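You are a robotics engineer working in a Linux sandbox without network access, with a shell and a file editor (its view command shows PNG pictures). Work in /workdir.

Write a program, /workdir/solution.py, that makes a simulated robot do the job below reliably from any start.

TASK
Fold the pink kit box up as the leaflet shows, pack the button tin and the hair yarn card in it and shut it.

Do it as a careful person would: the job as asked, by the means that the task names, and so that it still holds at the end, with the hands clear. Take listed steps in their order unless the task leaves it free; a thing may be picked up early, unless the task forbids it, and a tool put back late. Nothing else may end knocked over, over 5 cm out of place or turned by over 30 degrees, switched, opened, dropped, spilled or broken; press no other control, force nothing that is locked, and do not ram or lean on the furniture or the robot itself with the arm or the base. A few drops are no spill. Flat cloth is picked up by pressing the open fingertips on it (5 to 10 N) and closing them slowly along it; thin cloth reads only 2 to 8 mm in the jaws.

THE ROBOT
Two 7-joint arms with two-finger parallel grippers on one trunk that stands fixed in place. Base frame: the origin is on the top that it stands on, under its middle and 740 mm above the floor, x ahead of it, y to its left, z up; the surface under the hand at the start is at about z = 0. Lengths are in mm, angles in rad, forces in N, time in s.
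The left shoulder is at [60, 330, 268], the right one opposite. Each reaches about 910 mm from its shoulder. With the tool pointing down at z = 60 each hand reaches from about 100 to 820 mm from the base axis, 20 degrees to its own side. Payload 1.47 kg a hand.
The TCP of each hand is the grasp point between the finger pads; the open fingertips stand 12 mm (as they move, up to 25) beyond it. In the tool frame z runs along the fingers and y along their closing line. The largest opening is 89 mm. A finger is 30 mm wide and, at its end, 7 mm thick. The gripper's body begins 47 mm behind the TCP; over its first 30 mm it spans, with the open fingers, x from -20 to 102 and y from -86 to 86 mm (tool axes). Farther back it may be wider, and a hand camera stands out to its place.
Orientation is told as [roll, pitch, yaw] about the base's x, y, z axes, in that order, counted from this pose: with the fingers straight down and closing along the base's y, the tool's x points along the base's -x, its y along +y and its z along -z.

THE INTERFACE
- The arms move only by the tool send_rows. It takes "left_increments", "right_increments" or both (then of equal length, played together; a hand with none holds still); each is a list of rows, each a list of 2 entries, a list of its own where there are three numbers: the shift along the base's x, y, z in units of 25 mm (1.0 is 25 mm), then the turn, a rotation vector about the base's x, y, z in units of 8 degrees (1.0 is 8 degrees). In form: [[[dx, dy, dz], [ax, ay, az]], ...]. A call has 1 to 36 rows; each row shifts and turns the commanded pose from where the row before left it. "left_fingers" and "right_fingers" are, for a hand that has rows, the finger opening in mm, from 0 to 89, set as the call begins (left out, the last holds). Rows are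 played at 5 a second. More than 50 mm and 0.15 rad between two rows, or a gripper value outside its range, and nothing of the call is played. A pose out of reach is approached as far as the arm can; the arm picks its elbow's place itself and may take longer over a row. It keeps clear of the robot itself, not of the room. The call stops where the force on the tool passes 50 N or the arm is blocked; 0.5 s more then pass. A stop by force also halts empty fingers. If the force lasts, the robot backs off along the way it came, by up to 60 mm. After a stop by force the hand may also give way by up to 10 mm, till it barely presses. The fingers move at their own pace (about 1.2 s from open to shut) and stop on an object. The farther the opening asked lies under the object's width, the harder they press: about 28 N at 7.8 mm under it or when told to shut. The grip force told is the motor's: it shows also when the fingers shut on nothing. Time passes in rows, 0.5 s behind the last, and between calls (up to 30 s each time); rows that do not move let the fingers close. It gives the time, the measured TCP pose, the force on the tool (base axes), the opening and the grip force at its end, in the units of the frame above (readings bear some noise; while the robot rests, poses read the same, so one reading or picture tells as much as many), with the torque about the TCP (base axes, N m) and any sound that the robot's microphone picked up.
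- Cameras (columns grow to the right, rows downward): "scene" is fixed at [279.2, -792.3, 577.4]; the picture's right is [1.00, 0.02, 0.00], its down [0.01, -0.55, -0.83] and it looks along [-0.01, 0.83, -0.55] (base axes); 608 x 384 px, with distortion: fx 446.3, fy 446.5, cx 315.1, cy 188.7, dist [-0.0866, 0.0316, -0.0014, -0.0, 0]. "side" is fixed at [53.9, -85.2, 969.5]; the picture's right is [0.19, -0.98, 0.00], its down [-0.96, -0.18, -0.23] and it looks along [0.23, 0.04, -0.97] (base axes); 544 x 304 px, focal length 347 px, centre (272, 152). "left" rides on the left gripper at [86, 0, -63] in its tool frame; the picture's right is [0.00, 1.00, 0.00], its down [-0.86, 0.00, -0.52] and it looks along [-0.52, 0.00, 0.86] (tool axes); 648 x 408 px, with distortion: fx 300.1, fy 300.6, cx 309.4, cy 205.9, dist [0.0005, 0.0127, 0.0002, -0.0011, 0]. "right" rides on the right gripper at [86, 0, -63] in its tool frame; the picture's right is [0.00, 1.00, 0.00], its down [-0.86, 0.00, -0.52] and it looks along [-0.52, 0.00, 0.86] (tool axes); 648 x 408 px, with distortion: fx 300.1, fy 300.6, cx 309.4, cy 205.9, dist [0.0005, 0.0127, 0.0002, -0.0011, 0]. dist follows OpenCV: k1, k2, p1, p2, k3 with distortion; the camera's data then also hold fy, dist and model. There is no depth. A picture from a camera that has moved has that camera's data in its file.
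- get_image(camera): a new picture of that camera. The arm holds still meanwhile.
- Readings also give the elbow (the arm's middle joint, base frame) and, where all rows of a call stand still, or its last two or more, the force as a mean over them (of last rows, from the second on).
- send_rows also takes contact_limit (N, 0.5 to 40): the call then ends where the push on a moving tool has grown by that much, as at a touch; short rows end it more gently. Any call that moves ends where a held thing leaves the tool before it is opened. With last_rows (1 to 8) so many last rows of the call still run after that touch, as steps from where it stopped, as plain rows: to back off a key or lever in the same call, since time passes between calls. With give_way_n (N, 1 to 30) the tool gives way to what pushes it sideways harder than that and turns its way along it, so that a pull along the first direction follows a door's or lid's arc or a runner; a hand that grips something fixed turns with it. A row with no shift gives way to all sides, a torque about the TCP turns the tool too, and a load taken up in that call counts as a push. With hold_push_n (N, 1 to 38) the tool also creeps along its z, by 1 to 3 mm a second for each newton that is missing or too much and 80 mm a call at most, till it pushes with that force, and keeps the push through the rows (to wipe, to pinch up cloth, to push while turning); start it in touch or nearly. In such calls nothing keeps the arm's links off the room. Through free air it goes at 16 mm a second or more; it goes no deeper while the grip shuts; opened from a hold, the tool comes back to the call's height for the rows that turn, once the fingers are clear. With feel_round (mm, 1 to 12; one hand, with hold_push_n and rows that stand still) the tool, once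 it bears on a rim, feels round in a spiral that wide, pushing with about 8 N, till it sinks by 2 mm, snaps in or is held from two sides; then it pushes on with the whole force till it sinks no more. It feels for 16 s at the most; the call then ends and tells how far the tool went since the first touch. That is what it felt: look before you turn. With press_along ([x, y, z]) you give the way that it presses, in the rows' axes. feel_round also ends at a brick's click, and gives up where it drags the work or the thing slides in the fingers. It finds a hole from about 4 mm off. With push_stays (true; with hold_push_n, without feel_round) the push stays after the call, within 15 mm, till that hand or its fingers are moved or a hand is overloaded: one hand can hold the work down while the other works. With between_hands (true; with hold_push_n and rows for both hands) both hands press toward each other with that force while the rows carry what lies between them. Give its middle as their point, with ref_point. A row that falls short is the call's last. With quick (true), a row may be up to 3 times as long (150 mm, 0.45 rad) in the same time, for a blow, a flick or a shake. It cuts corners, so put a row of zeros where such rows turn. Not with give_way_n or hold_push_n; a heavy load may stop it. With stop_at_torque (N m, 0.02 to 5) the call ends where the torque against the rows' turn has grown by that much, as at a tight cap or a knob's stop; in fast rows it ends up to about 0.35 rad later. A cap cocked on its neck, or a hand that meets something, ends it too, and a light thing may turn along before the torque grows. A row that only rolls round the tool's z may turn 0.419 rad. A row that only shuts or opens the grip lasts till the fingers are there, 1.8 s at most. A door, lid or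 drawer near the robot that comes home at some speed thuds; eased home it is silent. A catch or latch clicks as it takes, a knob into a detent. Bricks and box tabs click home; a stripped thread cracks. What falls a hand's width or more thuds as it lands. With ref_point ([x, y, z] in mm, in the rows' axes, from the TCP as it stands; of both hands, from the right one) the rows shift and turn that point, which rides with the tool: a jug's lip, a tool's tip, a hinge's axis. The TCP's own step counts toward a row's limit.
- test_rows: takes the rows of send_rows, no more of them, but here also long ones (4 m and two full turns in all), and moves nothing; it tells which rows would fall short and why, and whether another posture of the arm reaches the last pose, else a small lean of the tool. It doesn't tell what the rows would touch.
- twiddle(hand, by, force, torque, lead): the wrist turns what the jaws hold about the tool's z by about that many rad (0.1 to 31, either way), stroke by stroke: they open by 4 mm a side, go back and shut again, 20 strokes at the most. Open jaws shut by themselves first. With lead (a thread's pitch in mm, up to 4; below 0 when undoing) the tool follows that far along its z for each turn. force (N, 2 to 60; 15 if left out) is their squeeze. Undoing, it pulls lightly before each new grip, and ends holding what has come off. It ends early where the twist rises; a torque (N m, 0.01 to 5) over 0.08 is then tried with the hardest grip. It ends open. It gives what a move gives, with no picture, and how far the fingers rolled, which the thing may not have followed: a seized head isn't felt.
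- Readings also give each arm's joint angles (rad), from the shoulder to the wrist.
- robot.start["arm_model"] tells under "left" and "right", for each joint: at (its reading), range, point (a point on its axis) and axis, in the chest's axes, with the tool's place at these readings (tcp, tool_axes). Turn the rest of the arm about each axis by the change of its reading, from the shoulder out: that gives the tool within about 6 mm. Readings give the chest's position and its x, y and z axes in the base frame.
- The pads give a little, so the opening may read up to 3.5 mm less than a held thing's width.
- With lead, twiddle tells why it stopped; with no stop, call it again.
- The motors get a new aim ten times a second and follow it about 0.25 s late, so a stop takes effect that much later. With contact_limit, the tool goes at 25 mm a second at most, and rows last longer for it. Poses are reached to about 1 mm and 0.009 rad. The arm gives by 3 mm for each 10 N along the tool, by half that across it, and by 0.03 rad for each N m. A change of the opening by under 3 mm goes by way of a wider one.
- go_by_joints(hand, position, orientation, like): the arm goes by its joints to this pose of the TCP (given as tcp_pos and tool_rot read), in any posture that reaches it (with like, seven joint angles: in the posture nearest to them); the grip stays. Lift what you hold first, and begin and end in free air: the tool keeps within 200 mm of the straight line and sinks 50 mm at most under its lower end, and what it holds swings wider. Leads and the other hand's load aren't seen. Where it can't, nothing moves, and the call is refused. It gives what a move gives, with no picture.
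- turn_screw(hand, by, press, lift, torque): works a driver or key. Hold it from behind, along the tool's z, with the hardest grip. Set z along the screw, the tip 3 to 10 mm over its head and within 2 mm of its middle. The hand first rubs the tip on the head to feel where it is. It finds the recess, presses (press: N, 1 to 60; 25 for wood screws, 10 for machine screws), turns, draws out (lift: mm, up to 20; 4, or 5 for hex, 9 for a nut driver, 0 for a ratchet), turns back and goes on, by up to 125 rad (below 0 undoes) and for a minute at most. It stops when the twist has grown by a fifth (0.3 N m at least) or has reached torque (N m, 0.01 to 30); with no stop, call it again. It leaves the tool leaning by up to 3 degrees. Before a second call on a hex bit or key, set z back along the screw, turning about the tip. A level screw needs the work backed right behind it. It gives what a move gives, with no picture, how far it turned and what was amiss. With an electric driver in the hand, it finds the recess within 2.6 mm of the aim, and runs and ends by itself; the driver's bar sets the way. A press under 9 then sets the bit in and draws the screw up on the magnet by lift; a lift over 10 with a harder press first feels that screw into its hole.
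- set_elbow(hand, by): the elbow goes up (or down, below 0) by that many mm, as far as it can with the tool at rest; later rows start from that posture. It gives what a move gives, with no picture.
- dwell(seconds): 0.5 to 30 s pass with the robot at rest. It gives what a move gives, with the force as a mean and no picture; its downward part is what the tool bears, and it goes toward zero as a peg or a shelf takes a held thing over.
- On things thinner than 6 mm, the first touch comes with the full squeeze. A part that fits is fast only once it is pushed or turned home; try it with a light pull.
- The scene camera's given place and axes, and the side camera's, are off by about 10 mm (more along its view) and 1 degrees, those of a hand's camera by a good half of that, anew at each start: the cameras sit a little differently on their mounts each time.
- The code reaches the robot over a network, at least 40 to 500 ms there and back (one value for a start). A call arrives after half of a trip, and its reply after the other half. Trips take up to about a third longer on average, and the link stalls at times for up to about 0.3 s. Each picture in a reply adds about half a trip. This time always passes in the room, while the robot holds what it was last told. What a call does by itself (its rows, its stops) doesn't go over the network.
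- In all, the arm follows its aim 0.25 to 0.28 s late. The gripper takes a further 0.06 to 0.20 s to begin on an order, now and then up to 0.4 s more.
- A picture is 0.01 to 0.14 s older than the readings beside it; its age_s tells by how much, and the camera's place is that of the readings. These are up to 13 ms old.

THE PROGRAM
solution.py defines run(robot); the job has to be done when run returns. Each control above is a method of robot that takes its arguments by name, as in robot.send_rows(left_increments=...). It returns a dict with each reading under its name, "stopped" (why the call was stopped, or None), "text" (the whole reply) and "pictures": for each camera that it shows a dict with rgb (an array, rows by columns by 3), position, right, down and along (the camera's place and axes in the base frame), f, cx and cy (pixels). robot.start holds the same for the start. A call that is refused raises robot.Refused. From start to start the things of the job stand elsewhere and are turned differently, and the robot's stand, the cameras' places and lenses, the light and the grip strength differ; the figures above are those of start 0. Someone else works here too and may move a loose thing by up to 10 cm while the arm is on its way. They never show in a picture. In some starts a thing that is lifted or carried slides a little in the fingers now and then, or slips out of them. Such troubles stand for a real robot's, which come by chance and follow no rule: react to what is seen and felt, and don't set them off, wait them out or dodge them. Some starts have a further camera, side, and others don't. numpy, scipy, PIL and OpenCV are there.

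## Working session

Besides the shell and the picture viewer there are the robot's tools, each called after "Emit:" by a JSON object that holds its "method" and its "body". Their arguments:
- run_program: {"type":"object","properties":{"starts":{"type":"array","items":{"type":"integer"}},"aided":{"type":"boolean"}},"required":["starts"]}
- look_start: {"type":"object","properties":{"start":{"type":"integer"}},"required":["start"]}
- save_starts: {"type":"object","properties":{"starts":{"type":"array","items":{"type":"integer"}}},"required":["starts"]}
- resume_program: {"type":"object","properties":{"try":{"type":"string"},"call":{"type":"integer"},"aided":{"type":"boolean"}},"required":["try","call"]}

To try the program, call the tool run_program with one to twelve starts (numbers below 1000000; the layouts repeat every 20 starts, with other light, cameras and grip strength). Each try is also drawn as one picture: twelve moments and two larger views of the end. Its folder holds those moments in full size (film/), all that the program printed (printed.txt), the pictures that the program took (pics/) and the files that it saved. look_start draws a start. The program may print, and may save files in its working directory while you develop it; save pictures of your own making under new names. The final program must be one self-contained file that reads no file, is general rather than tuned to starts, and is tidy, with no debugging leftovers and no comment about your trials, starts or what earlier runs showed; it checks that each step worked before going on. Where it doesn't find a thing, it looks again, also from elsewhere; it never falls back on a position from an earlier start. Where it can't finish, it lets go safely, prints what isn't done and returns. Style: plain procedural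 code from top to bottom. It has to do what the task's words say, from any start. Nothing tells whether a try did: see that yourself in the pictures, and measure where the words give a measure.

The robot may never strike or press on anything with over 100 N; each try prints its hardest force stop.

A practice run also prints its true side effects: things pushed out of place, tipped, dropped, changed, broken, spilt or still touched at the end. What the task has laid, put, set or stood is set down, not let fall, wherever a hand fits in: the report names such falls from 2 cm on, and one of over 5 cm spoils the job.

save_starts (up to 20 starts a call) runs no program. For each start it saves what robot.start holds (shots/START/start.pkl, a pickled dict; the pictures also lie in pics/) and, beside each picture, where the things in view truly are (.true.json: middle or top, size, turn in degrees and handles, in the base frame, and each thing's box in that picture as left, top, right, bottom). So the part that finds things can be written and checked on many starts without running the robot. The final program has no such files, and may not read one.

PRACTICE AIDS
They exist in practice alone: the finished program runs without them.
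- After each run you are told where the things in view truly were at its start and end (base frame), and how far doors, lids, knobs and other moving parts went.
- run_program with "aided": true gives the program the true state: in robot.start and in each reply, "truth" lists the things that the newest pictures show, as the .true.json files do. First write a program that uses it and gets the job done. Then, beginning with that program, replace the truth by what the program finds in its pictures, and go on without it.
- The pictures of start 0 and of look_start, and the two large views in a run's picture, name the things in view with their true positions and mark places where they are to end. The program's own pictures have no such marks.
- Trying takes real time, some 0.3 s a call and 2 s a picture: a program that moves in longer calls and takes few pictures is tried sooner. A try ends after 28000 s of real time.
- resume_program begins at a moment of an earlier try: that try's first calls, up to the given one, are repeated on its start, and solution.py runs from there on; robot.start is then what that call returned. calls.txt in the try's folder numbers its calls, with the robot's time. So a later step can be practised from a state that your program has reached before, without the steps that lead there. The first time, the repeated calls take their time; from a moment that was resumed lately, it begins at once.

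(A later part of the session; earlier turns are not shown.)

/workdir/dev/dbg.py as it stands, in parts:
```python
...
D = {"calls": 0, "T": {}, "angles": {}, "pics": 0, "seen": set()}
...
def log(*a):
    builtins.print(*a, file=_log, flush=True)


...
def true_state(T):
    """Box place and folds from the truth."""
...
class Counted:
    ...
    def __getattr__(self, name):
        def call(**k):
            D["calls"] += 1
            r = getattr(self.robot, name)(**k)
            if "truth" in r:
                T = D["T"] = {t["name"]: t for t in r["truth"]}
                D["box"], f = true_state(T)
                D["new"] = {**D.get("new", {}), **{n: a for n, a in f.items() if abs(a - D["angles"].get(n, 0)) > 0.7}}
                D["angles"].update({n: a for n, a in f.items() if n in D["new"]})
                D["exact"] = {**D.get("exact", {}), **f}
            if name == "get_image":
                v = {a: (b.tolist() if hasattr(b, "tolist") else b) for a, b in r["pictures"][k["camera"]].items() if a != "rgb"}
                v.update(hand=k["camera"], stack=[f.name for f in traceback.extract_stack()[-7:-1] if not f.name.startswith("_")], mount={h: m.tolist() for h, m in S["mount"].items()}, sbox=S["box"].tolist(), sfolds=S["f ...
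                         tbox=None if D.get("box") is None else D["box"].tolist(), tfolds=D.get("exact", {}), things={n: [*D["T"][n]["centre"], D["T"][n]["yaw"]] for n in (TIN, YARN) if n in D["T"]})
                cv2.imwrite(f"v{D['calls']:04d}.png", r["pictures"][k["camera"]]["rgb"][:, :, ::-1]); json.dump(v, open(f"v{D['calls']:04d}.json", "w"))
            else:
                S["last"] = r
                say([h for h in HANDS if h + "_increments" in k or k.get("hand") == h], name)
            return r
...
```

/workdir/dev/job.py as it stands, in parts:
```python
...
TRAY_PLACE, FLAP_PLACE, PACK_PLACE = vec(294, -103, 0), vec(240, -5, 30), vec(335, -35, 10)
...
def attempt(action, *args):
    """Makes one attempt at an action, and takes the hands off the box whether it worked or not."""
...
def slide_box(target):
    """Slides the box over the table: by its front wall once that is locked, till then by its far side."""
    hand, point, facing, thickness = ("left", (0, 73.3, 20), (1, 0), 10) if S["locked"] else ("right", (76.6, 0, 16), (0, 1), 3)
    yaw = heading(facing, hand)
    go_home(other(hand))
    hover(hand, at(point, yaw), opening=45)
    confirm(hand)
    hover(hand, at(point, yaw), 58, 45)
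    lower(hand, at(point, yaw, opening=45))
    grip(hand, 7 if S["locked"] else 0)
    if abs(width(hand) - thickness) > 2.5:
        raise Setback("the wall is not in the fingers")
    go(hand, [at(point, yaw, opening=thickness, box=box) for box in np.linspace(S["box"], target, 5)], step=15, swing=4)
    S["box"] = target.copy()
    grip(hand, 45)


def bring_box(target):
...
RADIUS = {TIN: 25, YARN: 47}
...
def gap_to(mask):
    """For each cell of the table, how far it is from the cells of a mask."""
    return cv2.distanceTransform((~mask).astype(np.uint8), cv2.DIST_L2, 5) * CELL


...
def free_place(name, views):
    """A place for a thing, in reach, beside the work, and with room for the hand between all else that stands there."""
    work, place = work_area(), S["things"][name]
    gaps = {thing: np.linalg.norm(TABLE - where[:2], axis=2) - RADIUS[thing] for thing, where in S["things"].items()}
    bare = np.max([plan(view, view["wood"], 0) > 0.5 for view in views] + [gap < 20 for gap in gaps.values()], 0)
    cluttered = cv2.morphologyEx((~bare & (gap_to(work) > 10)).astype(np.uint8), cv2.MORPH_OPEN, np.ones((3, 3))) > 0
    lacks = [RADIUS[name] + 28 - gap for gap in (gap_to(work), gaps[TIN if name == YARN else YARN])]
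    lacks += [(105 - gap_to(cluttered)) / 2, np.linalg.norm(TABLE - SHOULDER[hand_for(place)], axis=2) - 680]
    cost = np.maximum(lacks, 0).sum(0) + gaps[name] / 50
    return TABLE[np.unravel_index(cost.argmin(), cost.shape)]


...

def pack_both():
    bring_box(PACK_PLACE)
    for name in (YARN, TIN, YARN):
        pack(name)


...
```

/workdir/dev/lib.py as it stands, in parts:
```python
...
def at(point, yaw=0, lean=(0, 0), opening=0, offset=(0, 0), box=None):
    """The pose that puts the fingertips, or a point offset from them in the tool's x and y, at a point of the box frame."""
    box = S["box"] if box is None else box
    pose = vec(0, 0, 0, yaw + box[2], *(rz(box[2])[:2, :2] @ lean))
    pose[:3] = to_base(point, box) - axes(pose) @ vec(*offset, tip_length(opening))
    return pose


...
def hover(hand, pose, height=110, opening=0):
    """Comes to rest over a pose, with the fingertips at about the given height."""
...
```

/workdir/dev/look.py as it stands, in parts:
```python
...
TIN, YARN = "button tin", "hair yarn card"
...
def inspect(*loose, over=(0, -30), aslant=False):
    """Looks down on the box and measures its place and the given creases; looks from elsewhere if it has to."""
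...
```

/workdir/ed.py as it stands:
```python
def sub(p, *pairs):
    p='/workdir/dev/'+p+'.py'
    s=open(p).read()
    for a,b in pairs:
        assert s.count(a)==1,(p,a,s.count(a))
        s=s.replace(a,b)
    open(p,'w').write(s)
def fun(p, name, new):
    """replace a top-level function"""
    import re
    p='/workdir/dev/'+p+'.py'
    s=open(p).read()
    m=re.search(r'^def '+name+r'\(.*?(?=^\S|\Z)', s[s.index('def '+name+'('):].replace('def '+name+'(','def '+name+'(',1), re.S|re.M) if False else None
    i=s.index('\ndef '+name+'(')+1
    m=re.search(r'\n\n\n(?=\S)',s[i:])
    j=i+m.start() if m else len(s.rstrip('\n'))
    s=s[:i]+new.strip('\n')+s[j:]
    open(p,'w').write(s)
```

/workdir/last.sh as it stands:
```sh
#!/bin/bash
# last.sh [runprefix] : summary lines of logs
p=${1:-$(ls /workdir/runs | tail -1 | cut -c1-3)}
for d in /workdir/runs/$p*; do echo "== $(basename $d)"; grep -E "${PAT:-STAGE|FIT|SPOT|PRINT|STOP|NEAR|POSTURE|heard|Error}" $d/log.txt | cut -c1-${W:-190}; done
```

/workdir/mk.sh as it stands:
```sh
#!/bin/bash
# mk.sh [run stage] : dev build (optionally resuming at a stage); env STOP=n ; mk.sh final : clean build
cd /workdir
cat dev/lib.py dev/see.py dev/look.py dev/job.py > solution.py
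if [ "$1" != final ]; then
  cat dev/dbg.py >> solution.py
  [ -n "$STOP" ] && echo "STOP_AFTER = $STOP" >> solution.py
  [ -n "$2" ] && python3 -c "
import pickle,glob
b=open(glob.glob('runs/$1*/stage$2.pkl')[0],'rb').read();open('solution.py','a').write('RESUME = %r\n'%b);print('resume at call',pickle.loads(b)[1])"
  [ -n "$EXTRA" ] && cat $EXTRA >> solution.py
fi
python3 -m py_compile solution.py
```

View /workdir/v/a.png

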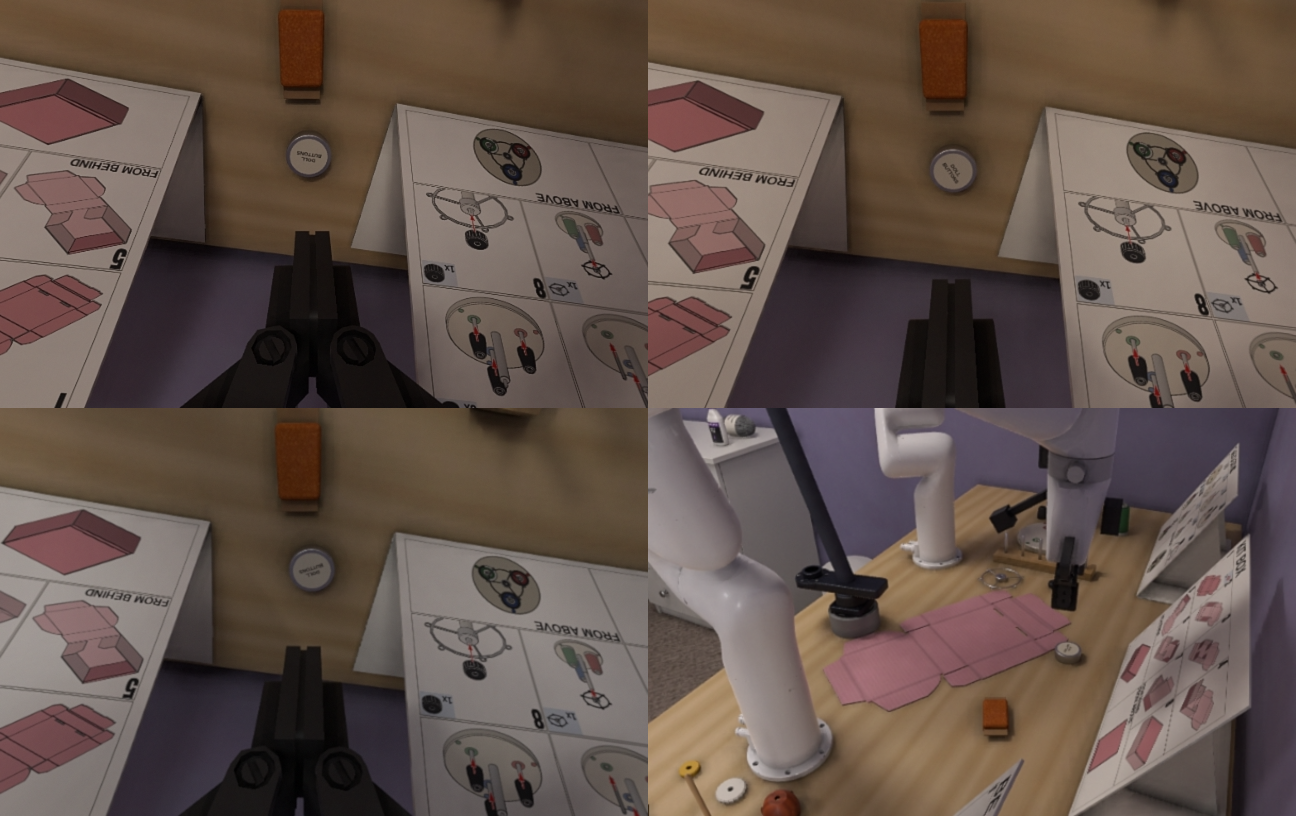

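```bash
cd /workdir; python3 - <<'E'
exec(open('/workdir/ed.py').read())
sub('job',('("left", (0, 73.3, 20), (1, 0), 10)','("left", (0, 73.3, 39), (1, 0), 10)'),
 ('hover(hand, at(point, yaw), 58, 45)','hover(hand, at(point, yaw), 62, 45)'),
 ('''    lacks = [RADIUS[name] + 28 - gap for gap in (gap_to(work), gaps[TIN if name == YARN else YARN])]
''','''    lacks = [RADIUS[name] + 28 - gap_to(work), RADIUS[name] + 14 - gaps[TIN if name == YARN else YARN]]
'''),
 ('''def pack_both():
    bring_box(PACK_PLACE)
''','''def pack_both():
    bring_box(PACK_PLACE)
    attempt(hold_front, (0, 63, 62), (0, 0), 38)  # seats the tabs at their full depth after all the sliding
    inspect()
'''))
sub('dbg',('''                D["box"], f = true_state(T)
''','''                D["box"], f = true_state(T)
                for n, t in T.items():
                    if "pink" not in n and n not in (TIN, YARN) and "centre" in t:
                        was = D.setdefault("others", {}).get(n, (t["centre"], D["calls"]))
                        if np.linalg.norm(np.subtract(was[0], t["centre"])) > 0.9:
                            log(f"  MOVED [{was[1]}..{D['calls']}] {n} {was[0]} -> {t['centre']}")
                        if name == "get_image" or n not in D["others"] or was[0] != t["centre"]:
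                            D["others"][n] = (t["centre"], D["calls"])
'''))
E
sed -i 's/NEAR|POSTURE/NEAR|MOVED|POSTURE/' last.sh; ./mk.sh
```

```text
(no output)
```

Emit:
{"method": "run_program", "body": {"starts": [17,7,19,23,24,26,38,30,25,28,32,35], "aided": true}}

```text
start 17: the program ran to its end; ended at 1441 s after 750 calls; force stops 0; side effects: none; picture: runs/053_start17/film.png
truly, at the start (base frame, mm): pink kit box middle [224.0, -74.0, 2.0], turned 173.0 degrees; button tin middle [396.0, 79.0, 10.0], turned 34.0 degrees; pink kit box inside top [224.0, -76.0, 3.0], turned 173.0 degrees; hair yarn card middle [405.0, -143.0, 10.0], turned -67.0 degrees; kit box leaflet middle [572.0, -188.0, 133.0], turned -99.0 degrees; pink kit box left lid wing middle [289.0, -282.0, 2.0], turned to 0.0 degrees (shut 90.0, open 0.0); pink kit box left back ear middle [311.0, -185.0, 2.0], turned to 0.0 degrees (shut 90.0, open 0.0); pink kit box lid middle [200.0, -268.0, 2.0], turned to 0.0 degrees (shut 90.0, open 0.0); pink kit box lid flap middle [189.0, -357.0, 2.0], turned to 0.0 degrees (shut 90.0, open 0.0); white mast rod middle [393.0, 301.0, 53.0], turned -99.0 degrees; pink kit box left side middle [324.0, -86.0, 2.0], turned to -0.0 degrees (shut 90.0, open 0.0); pink kit box left front ear middle [336.0, 16.0, 2.0], turned to -0.0 degrees (shut 90.0, open 0.0); pink kit box back wall middle [212.0, -173.0, 2.0], turned to -0.0 degrees (shut 90.0, open 0.0); thumb nut middle [334.0, 220.0, 8.0], turned -99.0 degrees; thick mast rod middle [339.0, 310.0, 54.0], turned -99.0 degrees; thread stand leaflet middle [648.0, 418.0, 133.0], turned -99.0 degrees
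truly, at the end (base frame, mm): pink kit box middle [337.0, -35.0, 2.0], turned -171.0 degrees; button tin middle [306.0, -43.0, 13.0], turned 43.0 degrees; pink kit box inside top [338.0, -37.0, 3.0], turned -171.0 degrees; hair yarn card middle [360.0, -36.0, 13.0], turned -81.0 degrees; white mast rod middle [393.0, 301.0, 53.0], turned -99.0 degrees; thick mast rod middle [339.0, 310.0, 54.0], turned -99.0 degrees; thumb nut middle [334.0, 220.0, 8.0], turned -99.0 degrees; thread stand leaflet middle [648.0, 418.0, 133.0], turned -99.0 degrees; spool pin middle [284.0, 319.0, 40.0], turned -99.0 degrees; kit box leaflet middle [572.0, -188.0, 133.0], turned -99.0 degrees; pin block middle [294.0, 317.0, 10.0], turned -99.0 degrees; pink kit box left front ear middle [372.0, 45.0, 25.0], turned to 89.6 degrees (shut 90.0, open 0.0); pink kit box wall top middle [325.0, 37.0, 49.0], turned to 84.9 degrees (shut 90.0, open 0.0); spool pin middle [240.0, 326.0, 40.0], turned -99.0 degrees; pink kit box front wall middle [325.0, 40.0, 25.0], turned to 89.4 degrees (shut 90.0, open 0.0); pink kit box inner wall middle [326.0, 33.0, 26.0], turned to 94.2 degrees (shut 90.0, open 0.0)
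truly, parts that move: pink kit box left lid wing turns from 90 (shut) to 0 (open) degrees: 0 at the start, 0 to 155.3 on the way, 89.5 at the end; pink kit box left back ear turns from 90 (shut) to 0 (open) degrees: 0 at the start, -72.5 to 159.3 on the way, 89.4 at the end; pink kit box lid turns from 90 (shut) to 0 (open) degrees: 0 at the start, -1.1 to 94.2 on the way, 94 at the end; pink kit box lid flap turns from 90 (shut) to 0 (open) degrees: 0 at the start, 0 to 135.5 on the way, 85.7 at the end; pink kit box left side turns from 90 (shut) to 0 (open) degrees: -0 at the start, -0 to 159 on the way, 89.5 at the end; pink kit box left front ear turns from 90 (shut) to 0 (open) degrees: -0 at the start, -72.6 to 160.8 on the way, 89.6 at the end; pink kit box back wall turns from 90 (shut) to 0 (open) degrees: -0 at the start, -1.4 to 90.5 on the way, 87.4 at the end; pink kit box inner wall turns from 90 (shut) to 0 (open) degrees: 0 at the start, 0 to 127.7 on the way, 94.2 at the end
The box is folded, packed and shut.

start 7: the program ran to its end; ended at 1510 s after 642 calls; force stops 0; side effects: none; picture: runs/053_start7/film.png
truly, at the start (base frame, mm): pink kit box middle [283.0, -113.0, 2.0], turned 166.0 degrees; button tin middle [521.0, 6.0, 10.0], turned 100.0 degrees; pink kit box inside top [283.0, -114.0, 3.0], turned 166.0 degrees; hair yarn card middle [473.0, -210.0, 10.0], turned -64.0 degrees; kit box leaflet middle [678.0, -223.0, 133.0], turned -99.0 degrees; pink kit box inner wall middle [322.0, 36.0, 2.0], turned to 0.0 degrees (shut 90.0, open 0.0); pink kit box wall top middle [315.0, 11.0, 2.0], turned to -0.0 degrees (shut 90.0, open 0.0); pink kit box left lid wing middle [321.0, -327.0, 2.0], turned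 to 0.0 degrees (shut 90.0, open 0.0); pink kit box left front ear middle [406.0, -38.0, 2.0], turned to -0.0 degrees (shut 90.0, open 0.0); thumb nut middle [440.0, 184.0, 8.0], turned -99.0 degrees; pink kit box front wall middle [308.0, -15.0, 2.0], turned to -0.0 degrees (shut 90.0, open 0.0); thread guide ring middle [315.0, 189.0, 6.0], turned -99.0 degrees; pink kit box left back ear middle [355.0, -234.0, 2.0], turned to 0.0 degrees (shut 90.0, open 0.0); thick mast rod middle [445.0, 275.0, 54.0], turned -99.0 degrees; spool pin middle [390.0, 283.0, 40.0], turned -99.0 degrees; white mast rod middle [499.0, 266.0, 53.0], turned -99.0 degrees
truly, at the end (base frame, mm): pink kit box middle [341.0, -37.0, 2.0], turned -171.0 degrees; button tin middle [310.0, -46.0, 13.0], turned 109.0 degrees; pink kit box inside top [342.0, -38.0, 3.0], turned -171.0 degrees; hair yarn card middle [364.0, -37.0, 13.0], turned 99.0 degrees; white mast rod middle [499.0, 266.0, 53.0], turned -99.0 degrees; thick mast rod middle [445.0, 275.0, 54.0], turned -99.0 degrees; spool pin middle [390.0, 283.0, 40.0], turned -99.0 degrees; thumb nut middle [440.0, 184.0, 8.0], turned -99.0 degrees; spool pin middle [346.0, 290.0, 40.0], turned -99.0 degrees; pin block middle [400.0, 282.0, 10.0], turned -99.0 degrees; spool pin middle [301.0, 297.0, 40.0], turned -99.0 degrees; thread guide ring middle [315.0, 189.0, 6.0], turned -99.0 degrees; pink kit box left front ear middle [377.0, 43.0, 25.0], turned to 89.6 degrees (shut 90.0, open 0.0); pink kit box wall top middle [330.0, 36.0, 49.0], turned to 89.7 degrees (shut 90.0, open 0.0); thread stand base middle [395.0, 439.0, 14.0], turned -99.0 degrees; kit box leaflet middle [678.0, -223.0, 133.0], turned -99.0 degrees
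truly, parts that move: pink kit box inner wall turns from 90 (shut) to 0 (open) degrees: 0 at the start, 0 to 135.9 on the way, 89.4 at the end; pink kit box wall top turns from 90 (shut) to 0 (open) degrees: -0 at the start, -1 to 91.3 on the way, 89.7 at the end; pink kit box left lid wing turns from 90 (shut) to 0 (open) degrees: 0 at the start, 0 to 155.2 on the way, 88.5 at the end; pink kit box left front ear turns from 90 (shut) to 0 (open) degrees: -0 at the start, -75.2 to 159.5 on the way, 89.6 at the end; pink kit box front wall turns from 90 (shut) to 0 (open) degrees: -0 at the start, -0.1 to 90.7 on the way, 89.4 at the end; pink kit box left back ear turns from 90 (shut) to 0 (open) degrees: 0 at the start, -75.2 to 159.2 on the way, 89.4 at the end; pink kit box right front ear turns from 90 (shut) to 0 (open) degrees: -0 at the start, -73.2 to 161.1 on the way, 89.6 at the end; pink kit box left side turns from 90 (shut) to 0 (open) degrees: -0 at the start, -0 to 160 on the way, 90.3 at the end
The box is folded, packed and shut.

start 19: the program ran to its end; ended at 1347 s after 691 calls; force stops 0; side effects: none; picture: runs/053_start19/film.png
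truly, at the start (base frame, mm): pink kit box middle [245.0, -42.0, 2.0], turned -165.0 degrees; button tin middle [398.0, 97.0, 10.0], turned 24.0 degrees; pink kit box inside top [246.0, -44.0, 3.0], turned -165.0 degrees; hair yarn card middle [428.0, -116.0, 10.0], turned -99.0 degrees; kit box leaflet middle [607.0, -152.0, 133.0], turned -99.0 degrees; pink kit box left lid wing middle [382.0, -212.0, 2.0], turned to 0.0 degrees (shut 90.0, open 0.0); pink kit box left back ear middle [367.0, -114.0, 2.0], turned to 0.0 degrees (shut 90.0, open 0.0); pink kit box lid middle [294.0, -231.0, 2.0], turned to 0.0 degrees (shut 90.0, open 0.0); thumb nut middle [370.0, 255.0, 8.0], turned -99.0 degrees; pink kit box left front ear middle [316.0, 82.0, 2.0], turned to -0.0 degrees (shut 90.0, open 0.0); thick mast rod middle [374.0, 345.0, 54.0], turned -99.0 degrees; pink kit box lid flap middle [317.0, -319.0, 2.0], turned to 0.0 degrees (shut 90.0, open 0.0); pink kit box back wall middle [270.0, -139.0, 2.0], turned to -0.0 degrees (shut 90.0, open 0.0); white mast rod middle [428.0, 337.0, 53.0], turned -99.0 degrees; spool pin middle [320.0, 354.0, 40.0], turned -99.0 degrees; thread guide ring middle [244.0, 260.0, 6.0], turned -99.0 degrees
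truly, at the end (base frame, mm): pink kit box middle [338.0, -37.0, 2.0], turned -171.0 degrees; button tin middle [305.0, -45.0, 13.0], turned 34.0 degrees; pink kit box inside top [338.0, -38.0, 3.0], turned -171.0 degrees; hair yarn card middle [360.0, -36.0, 13.0], turned -81.0 degrees; white mast rod middle [428.0, 337.0, 53.0], turned -99.0 degrees; thick mast rod middle [374.0, 345.0, 54.0], turned -99.0 degrees; thumb nut middle [370.0, 255.0, 8.0], turned -99.0 degrees; spool pin middle [320.0, 354.0, 40.0], turned -99.0 degrees; pin block middle [329.0, 352.0, 10.0], turned -99.0 degrees; pink kit box left front ear middle [373.0, 43.0, 25.0], turned to 89.6 degrees (shut 90.0, open 0.0); spool pin middle [275.0, 361.0, 40.0], turned -99.0 degrees; pink kit box wall top middle [326.0, 36.0, 49.0], turned to 88.1 degrees (shut 90.0, open 0.0); thread stand leaflet middle [683.0, 453.0, 133.0], turned -99.0 degrees; pink kit box front wall middle [326.0, 39.0, 25.0], turned to 89.4 degrees (shut 90.0, open 0.0); thread guide ring middle [244.0, 260.0, 6.0], turned -99.0 degrees; pink kit box inner wall middle [327.0, 32.0, 26.0], turned to 91.0 degrees (shut 90.0, open 0.0)
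truly, parts that move: pink kit box left lid wing turns from 90 (shut) to 0 (open) degrees: 0 at the start, 0 to 153.7 on the way, 87.7 at the end; pink kit box left back ear turns from 90 (shut) to 0 (open) degrees: 0 at the start, -72.7 to 159.9 on the way, 89.4 at the end; pink kit box lid turns from 90 (shut) to 0 (open) degrees: 0 at the start, -0.7 to 93.8 on the way, 93.3 at the end; pink kit box left front ear turns from 90 (shut) to 0 (open) degrees: -0 at the start, -72.8 to 160.2 on the way, 89.6 at the end; pink kit box lid flap turns from 90 (shut) to 0 (open) degrees: 0 at the start, 0 to 135.9 on the way, 86.3 at the end; pink kit box back wall turns from 90 (shut) to 0 (open) degrees: -0 at the start, -1.7 to 90.5 on the way, 87.3 at the end; pink kit box left side turns from 90 (shut) to 0 (open) degrees: -0 at the start, -0 to 159 on the way, 89.5 at the end; pink kit box front wall turns from 90 (shut) to 0 (open) degrees: -0 at the start, -0.1 to 90.7 on the way, 89.4 at the end
The box is folded, packed and shut.

start 23: the program ran to its end; ended at 1388 s after 683 calls; force stops 0; side effects: none; picture: runs/053_start23/film.png
truly, at the start (base frame, mm): pink kit box middle [173.0, -74.0, 2.0], turned 148.0 degrees; button tin middle [429.0, 6.0, 10.0], turned -98.0 degrees; pink kit box inside top [172.0, -76.0, 3.0], turned 148.0 degrees; hair yarn card middle [323.0, -167.0, 10.0], turned -125.0 degrees; pink kit box left front ear middle [313.0, -41.0, 2.0], turned to -0.0 degrees (shut 90.0, open 0.0); pink kit box inner wall middle [255.0, 56.0, 2.0], turned to 0.0 degrees (shut 90.0, open 0.0); pink kit box wall top middle [241.0, 33.0, 2.0], turned to -0.0 degrees (shut 90.0, open 0.0); pink kit box front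 wall middle [227.0, 11.0, 2.0], turned to -0.0 degrees (shut 90.0, open 0.0); thumb nut middle [334.0, 220.0, 8.0], turned -99.0 degrees; kit box leaflet middle [572.0, -188.0, 133.0], turned -99.0 degrees; white mast rod middle [393.0, 301.0, 53.0], turned -99.0 degrees; pink kit box left side middle [258.0, -128.0, 2.0], turned to -0.0 degrees (shut 90.0, open 0.0); thick mast rod middle [339.0, 310.0, 54.0], turned -99.0 degrees; pink kit box right front ear middle [144.0, 66.0, 2.0], turned to -0.0 degrees (shut 90.0, open 0.0); thread guide ring middle [208.0, 224.0, 6.0], turned -99.0 degrees; pink kit box left back ear middle [205.0, -212.0, 2.0], turned to 0.0 degrees (shut 90.0, open 0.0)
truly, at the end (base frame, mm): pink kit box middle [339.0, -36.0, 2.0], turned -171.0 degrees; button tin middle [305.0, -44.0, 13.0], turned -90.0 degrees; pink kit box inside top [339.0, -37.0, 3.0], turned -171.0 degrees; hair yarn card middle [362.0, -40.0, 13.0], turned -81.0 degrees; white mast rod middle [393.0, 301.0, 53.0], turned -99.0 degrees; thick mast rod middle [339.0, 310.0, 54.0], turned -99.0 degrees; thumb nut middle [334.0, 220.0, 8.0], turned -99.0 degrees; thread stand leaflet middle [648.0, 418.0, 133.0], turned -99.0 degrees; kit box leaflet middle [572.0, -188.0, 133.0], turned -99.0 degrees; pin block middle [294.0, 317.0, 10.0], turned -99.0 degrees; pink kit box left front ear middle [374.0, 44.0, 25.0], turned to 89.6 degrees (shut 90.0, open 0.0); pink kit box wall top middle [327.0, 37.0, 49.0], turned to 89.4 degrees (shut 90.0, open 0.0); pink kit box front wall middle [327.0, 40.0, 25.0], turned to 89.4 degrees (shut 90.0, open 0.0); pink kit box inner wall middle [328.0, 33.0, 25.0], turned to 89.7 degrees (shut 90.0, open 0.0); pink kit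 box lid flap middle [329.0, 29.0, 24.0], turned to 85.1 degrees (shut 90.0, open 0.0); pink kit box left side middle [415.0, -24.0, 25.0], turned to 89.6 degrees (shut 90.0, open 0.0)
truly, parts that move: pink kit box left front ear turns from 90 (shut) to 0 (open) degrees: -0 at the start, -73.1 to 160 on the way, 89.6 at the end; pink kit box inner wall turns from 90 (shut) to 0 (open) degrees: 0 at the start, 0 to 134.3 on the way, 89.7 at the end; pink kit box wall top turns from 90 (shut) to 0 (open) degrees: -0 at the start, -1 to 91.1 on the way, 89.4 at the end; pink kit box front wall turns from 90 (shut) to 0 (open) degrees: -0 at the start, -0.1 to 90.7 on the way, 89.4 at the end; pink kit box left side turns from 90 (shut) to 0 (open) degrees: -0 at the start, -0 to 159.4 on the way, 89.6 at the end; pink kit box right front ear turns from 90 (shut) to 0 (open) degrees: -0 at the start, -73.3 to 158.4 on the way, 89.6 at the end; pink kit box left back ear turns from 90 (shut) to 0 (open) degrees: 0 at the start, -73.1 to 161.9 on the way, 89.4 at the end; pink kit box left lid wing turns from 90 (shut) to 0 (open) degrees: 0 at the start, 0 to 157.5 on the way, 90.3 at the end
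The box is folded, packed and shut.

start 24: the program ran to its end; ended at 968 s after 403 calls; force stops 0; side effects: kit box front is still touched; kit box roll is still touched; kit box inner is still touched; kit box left front ear is still touched; picture: runs/053_start24/film.png
truly, at the start (base frame, mm): pink kit box middle [281.0, -170.0, 2.0], turned 146.0 degrees; button tin middle [481.0, -16.0, 10.0], turned -95.0 degrees; pink kit box inside top [280.0, -171.0, 3.0], turned 146.0 degrees; hair yarn card middle [463.0, -220.0, 10.0], turned -112.0 degrees; pink kit box inner wall middle [366.0, -42.0, 2.0], turned to 0.0 degrees (shut 90.0, open 0.0); pink kit box left front ear middle [421.0, -140.0, 2.0], turned to -0.0 degrees (shut 90.0, open 0.0); pink kit box wall top middle [351.0, -64.0, 2.0], turned to -0.0 degrees (shut 90.0, open 0.0); kit box leaflet middle [678.0, -223.0, 133.0], turned -99.0 degrees; thumb nut middle [440.0, 184.0, 8.0], turned -99.0 degrees; pink kit box front wall middle [336.0, -86.0, 2.0], turned to -0.0 degrees (shut 90.0, open 0.0); pink kit box left back ear middle [308.0, -308.0, 2.0], turned to 0.0 degrees (shut 90.0, open 0.0); white mast rod middle [499.0, 266.0, 53.0], turned -99.0 degrees; pink kit box left lid wing middle [245.0, -384.0, 2.0], turned to 0.0 degrees (shut 90.0, open 0.0); thick mast rod middle [445.0, 275.0, 54.0], turned -99.0 degrees; bead doll leaflet middle [423.0, -750.0, 133.0], turned -99.0 degrees; doll wig middle [185.0, -505.0, 17.0], turned -124.0 degrees
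truly, at the end (base frame, mm): pink kit box middle [410.0, 284.0, 202.0], turned 36.0 degrees; button tin middle [502.0, -24.0, 10.0], turned -95.0 degrees; hair yarn card middle [529.0, 56.0, 10.0], turned 0.0 degrees; pink kit box left front ear middle [454.0, 226.0, 256.0], turned to 89.7 degrees (shut 90.0, open 0.0); pink kit box wall top middle [492.0, 249.0, 224.0], turned to -1.3 degrees (shut 90.0, open 0.0); pink kit box inner wall middle [509.0, 265.0, 236.0], turned to 8.4 degrees (shut 90.0, open 0.0); pink kit box front wall middle [473.0, 235.0, 212.0], turned to 90.3 degrees (shut 90.0, open 0.0); pink kit box left side middle [400.0, 277.0, 282.0], turned to 86.8 degrees (shut 90.0, open 0.0); pink kit box right front ear middle [489.0, 251.0, 169.0], turned to 89.8 degrees (shut 90.0, open 0.0); pink kit box right side middle [456.0, 317.0, 143.0], turned to 88.0 degrees (shut 90.0, open 0.0); pink kit box left back ear middle [365.0, 346.0, 259.0], turned to 83.9 degrees (shut 90.0, open 0.0); pink kit box back wall middle [349.0, 363.0, 200.0], turned to -9.4 degrees (shut 90.0, open 0.0); thick mast rod middle [445.0, 275.0, 54.0], turned -99.0 degrees; white mast rod middle [499.0, 266.0, 53.0], turned -99.0 degrees; spool pin middle [390.0, 283.0, 40.0], turned -99.0 degrees; thumb nut middle [440.0, 184.0, 8.0], turned -99.0 degrees
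truly, parts that move: pink kit box inner wall turns from 90 (shut) to 0 (open) degrees: 0 at the start, 0 to 99.9 on the way, 8.4 at the end; pink kit box left front ear turns from 90 (shut) to 0 (open) degrees: -0 at the start, -73.7 to 161.4 on the way, 89.7 at the end; pink kit box wall top turns from 90 (shut) to 0 (open) degrees: -0 at the start, -9.8 to 22.7 on the way, -1.3 at the end; pink kit box front wall turns from 90 (shut) to 0 (open) degrees: -0 at the start, -0.1 to 90.5 on the way, 90.3 at the end; pink kit box left back ear turns from 90 (shut) to 0 (open) degrees: 0 at the start, -73.7 to 162.3 on the way, 83.9 at the end; pink kit box left lid wing turns from 90 (shut) to 0 (open) degrees: 0 at the start, 0 to 0.1 on the way, 0.1 at the end; pink kit box right front ear turns from 90 (shut) to 0 (open) degrees: -0 at the start, -71.9 to 160.9 on the way, 89.8 at the end; pink kit box right side turns from 90 (shut) to 0 (open) degrees: -0 at the start, -0 to 158.8 on the way, 88 at the end
Setback: the left hand was stopped: stopped in row 10 (left hand): the force on the tool changed by as much as was asked; the commanded pose now lies on the row's line, as far along as the tool got
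Setback: the right hand was stopped: stopped in row 5 (right hand): the force on the tool changed by as much as was asked; the commanded pose now lies on the row's line, as far along as the tool got
Setback: the inner wall is not pinched against the front wall
Stopped: the box is not seen as it should be. Not done: lock the front wall, fold the wings and the flap, raise the back wall, pack the tin and the yarn card, shut the lid.

start 26: the program ran to its end; ended at 1462 s after 649 calls; force stops 0; side effects: none; picture: runs/053_start26/film.png
truly, at the start (base frame, mm): pink kit box middle [256.0, 39.0, 2.0], turned 137.0 degrees; button tin middle [434.0, 7.0, 10.0], turned -99.0 degrees; pink kit box inside top [255.0, 38.0, 3.0], turned 137.0 degrees; hair yarn card middle [344.0, -187.0, 10.0], turned -75.0 degrees; kit box leaflet middle [607.0, -152.0, 133.0], turned -99.0 degrees; pink kit box left side middle [330.0, -29.0, 2.0], turned to -0.0 degrees (shut 90.0, open 0.0); pink kit box left back ear middle [262.0, -102.0, 2.0], turned to 0.0 degrees (shut 90.0, open 0.0); pink kit box left front ear middle [399.0, 46.0, 2.0], turned to -0.0 degrees (shut 90.0, open 0.0); pink kit box inner wall middle [361.0, 152.0, 2.0], turned to 0.0 degrees (shut 90.0, open 0.0); pink kit box wall top middle [343.0, 132.0, 2.0], turned to -0.0 degrees (shut 90.0, open 0.0); pink kit box front wall middle [324.0, 113.0, 2.0], turned to -0.0 degrees (shut 90.0, open 0.0); thumb nut middle [370.0, 255.0, 8.0], turned -99.0 degrees; thick mast rod middle [374.0, 345.0, 54.0], turned -99.0 degrees; white mast rod middle [428.0, 337.0, 53.0], turned -99.0 degrees; pink kit box left lid wing middle [187.0, -168.0, 2.0], turned to 0.0 degrees (shut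 90.0, open 0.0); pink kit box right front ear middle [252.0, 182.0, 2.0], turned to -0.0 degrees (shut 90.0, open 0.0)
truly, at the end (base frame, mm): pink kit box middle [338.0, -37.0, 2.0], turned -171.0 degrees; button tin middle [306.0, -44.0, 13.0], turned -89.0 degrees; pink kit box inside top [339.0, -39.0, 3.0], turned -171.0 degrees; hair yarn card middle [361.0, -36.0, 13.0], turned -81.0 degrees; white mast rod middle [428.0, 337.0, 53.0], turned -99.0 degrees; thick mast rod middle [374.0, 345.0, 54.0], turned -99.0 degrees; thumb nut middle [370.0, 255.0, 8.0], turned -99.0 degrees; spool pin middle [320.0, 354.0, 40.0], turned -99.0 degrees; pin block middle [329.0, 352.0, 10.0], turned -99.0 degrees; pink kit box left front ear middle [373.0, 43.0, 25.0], turned to 89.6 degrees (shut 90.0, open 0.0); spool pin middle [275.0, 361.0, 40.0], turned -99.0 degrees; pink kit box wall top middle [327.0, 36.0, 49.0], turned to 89.5 degrees (shut 90.0, open 0.0); thread stand leaflet middle [684.0, 454.0, 133.0], turned -99.0 degrees; pink kit box front wall middle [326.0, 39.0, 25.0], turned to 89.4 degrees (shut 90.0, open 0.0); thread guide ring middle [244.0, 260.0, 6.0], turned -99.0 degrees; pink kit box inner wall middle [327.0, 32.0, 25.0], turned to 89.7 degrees (shut 90.0, open 0.0)
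truly, parts that move: pink kit box left side turns from 90 (shut) to 0 (open) degrees: -0 at the start, -0 to 158.9 on the way, 90.2 at the end; pink kit box left back ear turns from 90 (shut) to 0 (open) degrees: 0 at the start, -72.4 to 161.2 on the way, 89.4 at the end; pink kit box left front ear turns from 90 (shut) to 0 (open) degrees: -0 at the start, -72.5 to 158.1 on the way, 89.6 at the end; pink kit box inner wall turns from 90 (shut) to 0 (open) degrees: 0 at the start, 0 to 135.7 on the way, 89.7 at the end; pink kit box wall top turns from 90 (shut) to 0 (open) degrees: -0 at the start, -1 to 91 on the way, 89.5 at the end; pink kit box front wall turns from 90 (shut) to 0 (open) degrees: -0 at the start, -0.1 to 90.7 on the way, 89.4 at the end; pink kit box left lid wing turns from 90 (shut) to 0 (open) degrees: 0 at the start, 0 to 153.2 on the way, 87.8 at the end; pink kit box right front ear turns from 90 (shut) to 0 (open) degrees: -0 at the start, -73.8 to 159.5 on the way, 89.6 at the end
The box is folded, packed and shut.

start 38: the program ran to its end; ended at 1641 s after 812 calls; force stops 0; side effects: none; picture: runs/053_start38/film.png
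truly, at the start (base frame, mm): pink kit box middle [198.0, -48.0, 2.0], turned -170.0 degrees; button tin middle [446.0, 59.0, 10.0], turned -86.0 degrees; pink kit box inside top [199.0, -49.0, 3.0], turned -170.0 degrees; hair yarn card middle [427.0, -160.0, 10.0], turned -66.0 degrees; kit box leaflet middle [607.0, -152.0, 133.0], turned -99.0 degrees; pink kit box left lid wing middle [320.0, -228.0, 2.0], turned to 0.0 degrees (shut 90.0, open 0.0); white mast rod middle [428.0, 337.0, 53.0], turned -99.0 degrees; thumb nut middle [370.0, 255.0, 8.0], turned -99.0 degrees; pink kit box left back ear middle [313.0, -129.0, 2.0], turned to 0.0 degrees (shut 90.0, open 0.0); pink kit box lid flap middle [246.0, -329.0, 2.0], turned to 0.0 degrees (shut 90.0, open 0.0); pink kit box lid middle [231.0, -240.0, 2.0], turned to 0.0 degrees (shut 90.0, open 0.0); thick mast rod middle [374.0, 345.0, 54.0], turned -99.0 degrees; pink kit box left front ear middle [280.0, 70.0, 2.0], turned to -0.0 degrees (shut 90.0, open 0.0); pink kit box left side middle [297.0, -31.0, 2.0], turned to -0.0 degrees (shut 90.0, open 0.0); pink kit box back wall middle [215.0, -146.0, 2.0], turned to -0.0 degrees (shut 90.0, open 0.0); spool pin middle [320.0, 354.0, 40.0], turned -99.0 degrees
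truly, at the end (base frame, mm): pink kit box middle [340.0, -37.0, 2.0], turned -171.0 degrees; button tin middle [309.0, -44.0, 13.0], turned -75.0 degrees; pink kit box inside top [340.0, -38.0, 3.0], turned -171.0 degrees; hair yarn card middle [363.0, -39.0, 13.0], turned -81.0 degrees; white mast rod middle [428.0, 337.0, 53.0], turned -99.0 degrees; thick mast rod middle [374.0, 345.0, 54.0], turned -99.0 degrees; thumb nut middle [370.0, 255.0, 8.0], turned -99.0 degrees; spool pin middle [320.0, 354.0, 40.0], turned -99.0 degrees; pin block middle [329.0, 352.0, 10.0], turned -99.0 degrees; pink kit box left front ear middle [375.0, 43.0, 25.0], turned to 89.6 degrees (shut 90.0, open 0.0); spool pin middle [275.0, 361.0, 40.0], turned -99.0 degrees; pink kit box wall top middle [328.0, 36.0, 49.0], turned to 90.8 degrees (shut 90.0, open 0.0); thread stand leaflet middle [683.0, 453.0, 133.0], turned -99.0 degrees; pink kit box front wall middle [327.0, 39.0, 25.0], turned to 89.4 degrees (shut 90.0, open 0.0); thread guide ring middle [244.0, 260.0, 6.0], turned -99.0 degrees; pink kit box inner wall middle [328.0, 32.0, 25.0], turned to 88.4 degrees (shut 90.0, open 0.0)
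truly, parts that move: pink kit box left lid wing turns from 90 (shut) to 0 (open) degrees: 0 at the start, 0 to 157 on the way, 90.2 at the end; pink kit box left back ear turns from 90 (shut) to 0 (open) degrees: 0 at the start, -72.4 to 159.6 on the way, 89.4 at the end; pink kit box lid flap turns from 90 (shut) to 0 (open) degrees: 0 at the start, 0 to 133.5 on the way, 85.4 at the end; pink kit box lid turns from 90 (shut) to 0 (open) degrees: 0 at the start, -0.6 to 94.4 on the way, 94.2 at the end; pink kit box left front ear turns from 90 (shut) to 0 (open) degrees: -0 at the start, -72.4 to 161.4 on the way, 89.6 at the end; pink kit box left side turns from 90 (shut) to 0 (open) degrees: -0 at the start, -0 to 159.1 on the way, 89.5 at the end; pink kit box back wall turns from 90 (shut) to 0 (open) degrees: -0 at the start, -1.4 to 90.5 on the way, 87.4 at the end; pink kit box front wall turns from 90 (shut) to 0 (open) degrees: -0 at the start, -0.1 to 90.7 on the way, 89.4 at the end
Setback: the inner wall is not pinched against the front wall
Setback: the inner wall is not pinched against the front wall
Setback: the inner wall is not pinched against the front wall
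Setback: the hair yarn card has slipped out
Setback: the button tin has slipped out
The box is folded, packed and shut.

start 30: the program ran to its end; ended at 1388 s after 716 calls; force stops 0; side effects: none; picture: runs/053_start30/film.png
truly, at the start (base frame, mm): pink kit box middle [185.0, -101.0, 2.0], turned -170.0 degrees; button tin middle [390.0, 6.0, 10.0], turned -73.0 degrees; pink kit box inside top [185.0, -103.0, 3.0], turned -170.0 degrees; hair yarn card middle [396.0, -154.0, 10.0], turned -131.0 degrees; white mast rod middle [393.0, 301.0, 53.0], turned -99.0 degrees; pink kit box left front ear middle [266.0, 17.0, 2.0], turned to -0.0 degrees (shut 90.0, open 0.0); kit box leaflet middle [572.0, -188.0, 133.0], turned -99.0 degrees; thick mast rod middle [339.0, 310.0, 54.0], turned -99.0 degrees; pink kit box left side middle [284.0, -84.0, 2.0], turned to -0.0 degrees (shut 90.0, open 0.0); pink kit box left lid wing middle [308.0, -281.0, 2.0], turned to 0.0 degrees (shut 90.0, open 0.0); pink kit box lid flap middle [234.0, -382.0, 2.0], turned to 0.0 degrees (shut 90.0, open 0.0); thread guide ring middle [208.0, 224.0, 6.0], turned -99.0 degrees; pin block middle [294.0, 317.0, 10.0], turned -99.0 degrees; bead doll leaflet middle [317.0, -714.0, 133.0], turned -99.0 degrees; pink kit box wall top middle [163.0, 24.0, 2.0], turned to -0.0 degrees (shut 90.0, open 0.0); pink kit box front wall middle [168.0, -2.0, 2.0], turned to -0.0 degrees (shut 90.0, open 0.0)
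truly, at the end (base frame, mm): pink kit box middle [341.0, -37.0, 2.0], turned -171.0 degrees; hair yarn card middle [362.0, -38.0, 13.0], turned -81.0 degrees; thick mast rod middle [339.0, 310.0, 54.0], turned -99.0 degrees; thumb nut middle [334.0, 220.0, 8.0], turned -99.0 degrees; thread stand leaflet middle [648.0, 418.0, 133.0], turned -99.0 degrees; pink kit box left front ear middle [376.0, 43.0, 25.0], turned to 89.6 degrees (shut 90.0, open 0.0); kit box leaflet middle [572.0, -188.0, 133.0], turned -99.0 degrees; pin block middle [294.0, 317.0, 10.0], turned -99.0 degrees; pink kit box wall top middle [330.0, 35.0, 49.0], turned to 88.1 degrees (shut 90.0, open 0.0); pink kit box front wall middle [329.0, 39.0, 25.0], turned to 89.4 degrees (shut 90.0, open 0.0); pink kit box inner wall middle [330.0, 32.0, 26.0], turned to 91.0 degrees (shut 90.0, open 0.0); pink kit box lid flap middle [331.0, 27.0, 28.0], turned to 86.5 degrees (shut 90.0, open 0.0); pink kit box left side middle [417.0, -25.0, 25.0], turned to 89.5 degrees (shut 90.0, open 0.0); pink kit box left lid wing middle [413.0, -30.0, 30.0], turned to 90.0 degrees (shut 90.0, open 0.0); pink kit box right front ear middle [283.0, 28.0, 25.0], turned to 89.6 degrees (shut 90.0, open 0.0); thread guide ring middle [208.0, 224.0, 6.0], turned -99.0 degrees
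truly, parts that move: pink kit box left front ear turns from 90 (shut) to 0 (open) degrees: -0 at the start, -75.1 to 156.7 on the way, 89.6 at the end; pink kit box left side turns from 90 (shut) to 0 (open) degrees: -0 at the start, -0 to 160 on the way, 89.5 at the end; pink kit box left lid wing turns from 90 (shut) to 0 (open) degrees: 0 at the start, 0 to 156.4 on the way, 90 at the end; pink kit box lid flap turns from 90 (shut) to 0 (open) degrees: 0 at the start, 0 to 136 on the way, 86.5 at the end; pink kit box wall top turns from 90 (shut) to 0 (open) degrees: -0 at the start, -1 to 89.8 on the way, 88.1 at the end; pink kit box front wall turns from 90 (shut) to 0 (open) degrees: -0 at the start, -0.1 to 90.7 on the way, 89.4 at the end; pink kit box lid turns from 90 (shut) to 0 (open) degrees: 0 at the start, -0.2 to 93.4 on the way, 93.1 at the end; pink kit box left back ear turns from 90 (shut) to 0 (open) degrees: 0 at the start, -75.1 to 160.9 on the way, 89.4 at the end
The box is folded, packed and shut.

start 25: the program ran to its end; ended at 1523 s after 665 calls; force stops 0; side effects: none; picture: runs/053_start25/film.png
truly, at the start (base frame, mm): pink kit box middle [208.0, -78.0, 2.0], turned -166.0 degrees; button tin middle [364.0, 157.0, 10.0], turned 30.0 degrees; pink kit box inside top [209.0, -80.0, 3.0], turned -166.0 degrees; hair yarn card middle [446.0, -17.0, 10.0], turned -112.0 degrees; kit box leaflet middle [607.0, -152.0, 133.0], turned -99.0 degrees; thumb nut middle [370.0, 255.0, 8.0], turned -99.0 degrees; white mast rod middle [428.0, 337.0, 53.0], turned -99.0 degrees; pink kit box left lid wing middle [344.0, -248.0, 2.0], turned to 0.0 degrees (shut 90.0, open 0.0); pink kit box left back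 ear middle [330.0, -150.0, 2.0], turned to 0.0 degrees (shut 90.0, open 0.0); thick mast rod middle [374.0, 345.0, 54.0], turned -99.0 degrees; pink kit box left front ear middle [280.0, 46.0, 2.0], turned to -0.0 degrees (shut 90.0, open 0.0); spool pin middle [320.0, 354.0, 40.0], turned -99.0 degrees; pink kit box lid middle [256.0, -267.0, 2.0], turned to 0.0 degrees (shut 90.0, open 0.0); pink kit box left side middle [305.0, -54.0, 2.0], turned to -0.0 degrees (shut 90.0, open 0.0); pink kit box back wall middle [233.0, -175.0, 2.0], turned to -0.0 degrees (shut 90.0, open 0.0); thread guide ring middle [244.0, 260.0, 6.0], turned -99.0 degrees
truly, at the end (base frame, mm): pink kit box middle [342.0, -37.0, 2.0], turned -171.0 degrees; button tin middle [309.0, -44.0, 13.0], turned 39.0 degrees; pink kit box inside top [342.0, -39.0, 3.0], turned -171.0 degrees; hair yarn card middle [365.0, -37.0, 13.0], turned -81.0 degrees; white mast rod middle [428.0, 337.0, 53.0], turned -99.0 degrees; thick mast rod middle [374.0, 345.0, 54.0], turned -99.0 degrees; thumb nut middle [370.0, 255.0, 8.0], turned -99.0 degrees; spool pin middle [320.0, 354.0, 40.0], turned -99.0 degrees; pin block middle [329.0, 352.0, 10.0], turned -99.0 degrees; pink kit box left front ear middle [377.0, 43.0, 25.0], turned to 89.6 degrees (shut 90.0, open 0.0); spool pin middle [275.0, 361.0, 40.0], turned -99.0 degrees; pink kit box wall top middle [330.0, 36.0, 49.0], turned to 89.3 degrees (shut 90.0, open 0.0); thread stand leaflet middle [683.0, 453.0, 133.0], turned -99.0 degrees; pink kit box front wall middle [329.0, 39.0, 25.0], turned to 89.4 degrees (shut 90.0, open 0.0); pink kit box inner wall middle [331.0, 32.0, 25.0], turned to 89.8 degrees (shut 90.0, open 0.0); thread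 guide ring middle [244.0, 260.0, 6.0], turned -99.0 degrees
truly, parts that move: pink kit box left lid wing turns from 90 (shut) to 0 (open) degrees: 0 at the start, 0 to 154.9 on the way, 88.2 at the end; pink kit box left back ear turns from 90 (shut) to 0 (open) degrees: 0 at the start, -73.2 to 159.4 on the way, 89.4 at the end; pink kit box left front ear turns from 90 (shut) to 0 (open) degrees: -0 at the start, -73.2 to 159.8 on the way, 89.6 at the end; pink kit box lid turns from 90 (shut) to 0 (open) degrees: 0 at the start, -0.5 to 93.8 on the way, 93.5 at the end; pink kit box left side turns from 90 (shut) to 0 (open) degrees: -0 at the start, -0 to 159.2 on the way, 89.5 at the end; pink kit box back wall turns from 90 (shut) to 0 (open) degrees: -0 at the start, -1.3 to 90.5 on the way, 87.4 at the end; pink kit box front wall turns from 90 (shut) to 0 (open) degrees: -0 at the start, -0.1 to 90.7 on the way, 89.4 at the end; pink kit box wall top turns from 90 (shut) to 0 (open) degrees: -0 at the start, -1 to 90.6 on the way, 89.3 at the end
The box is folded, packed and shut.

start 28: the program ran to its end; ended at 1347 s after 633 calls; force stops 0; side effects: none; picture: runs/053_start28/film.png
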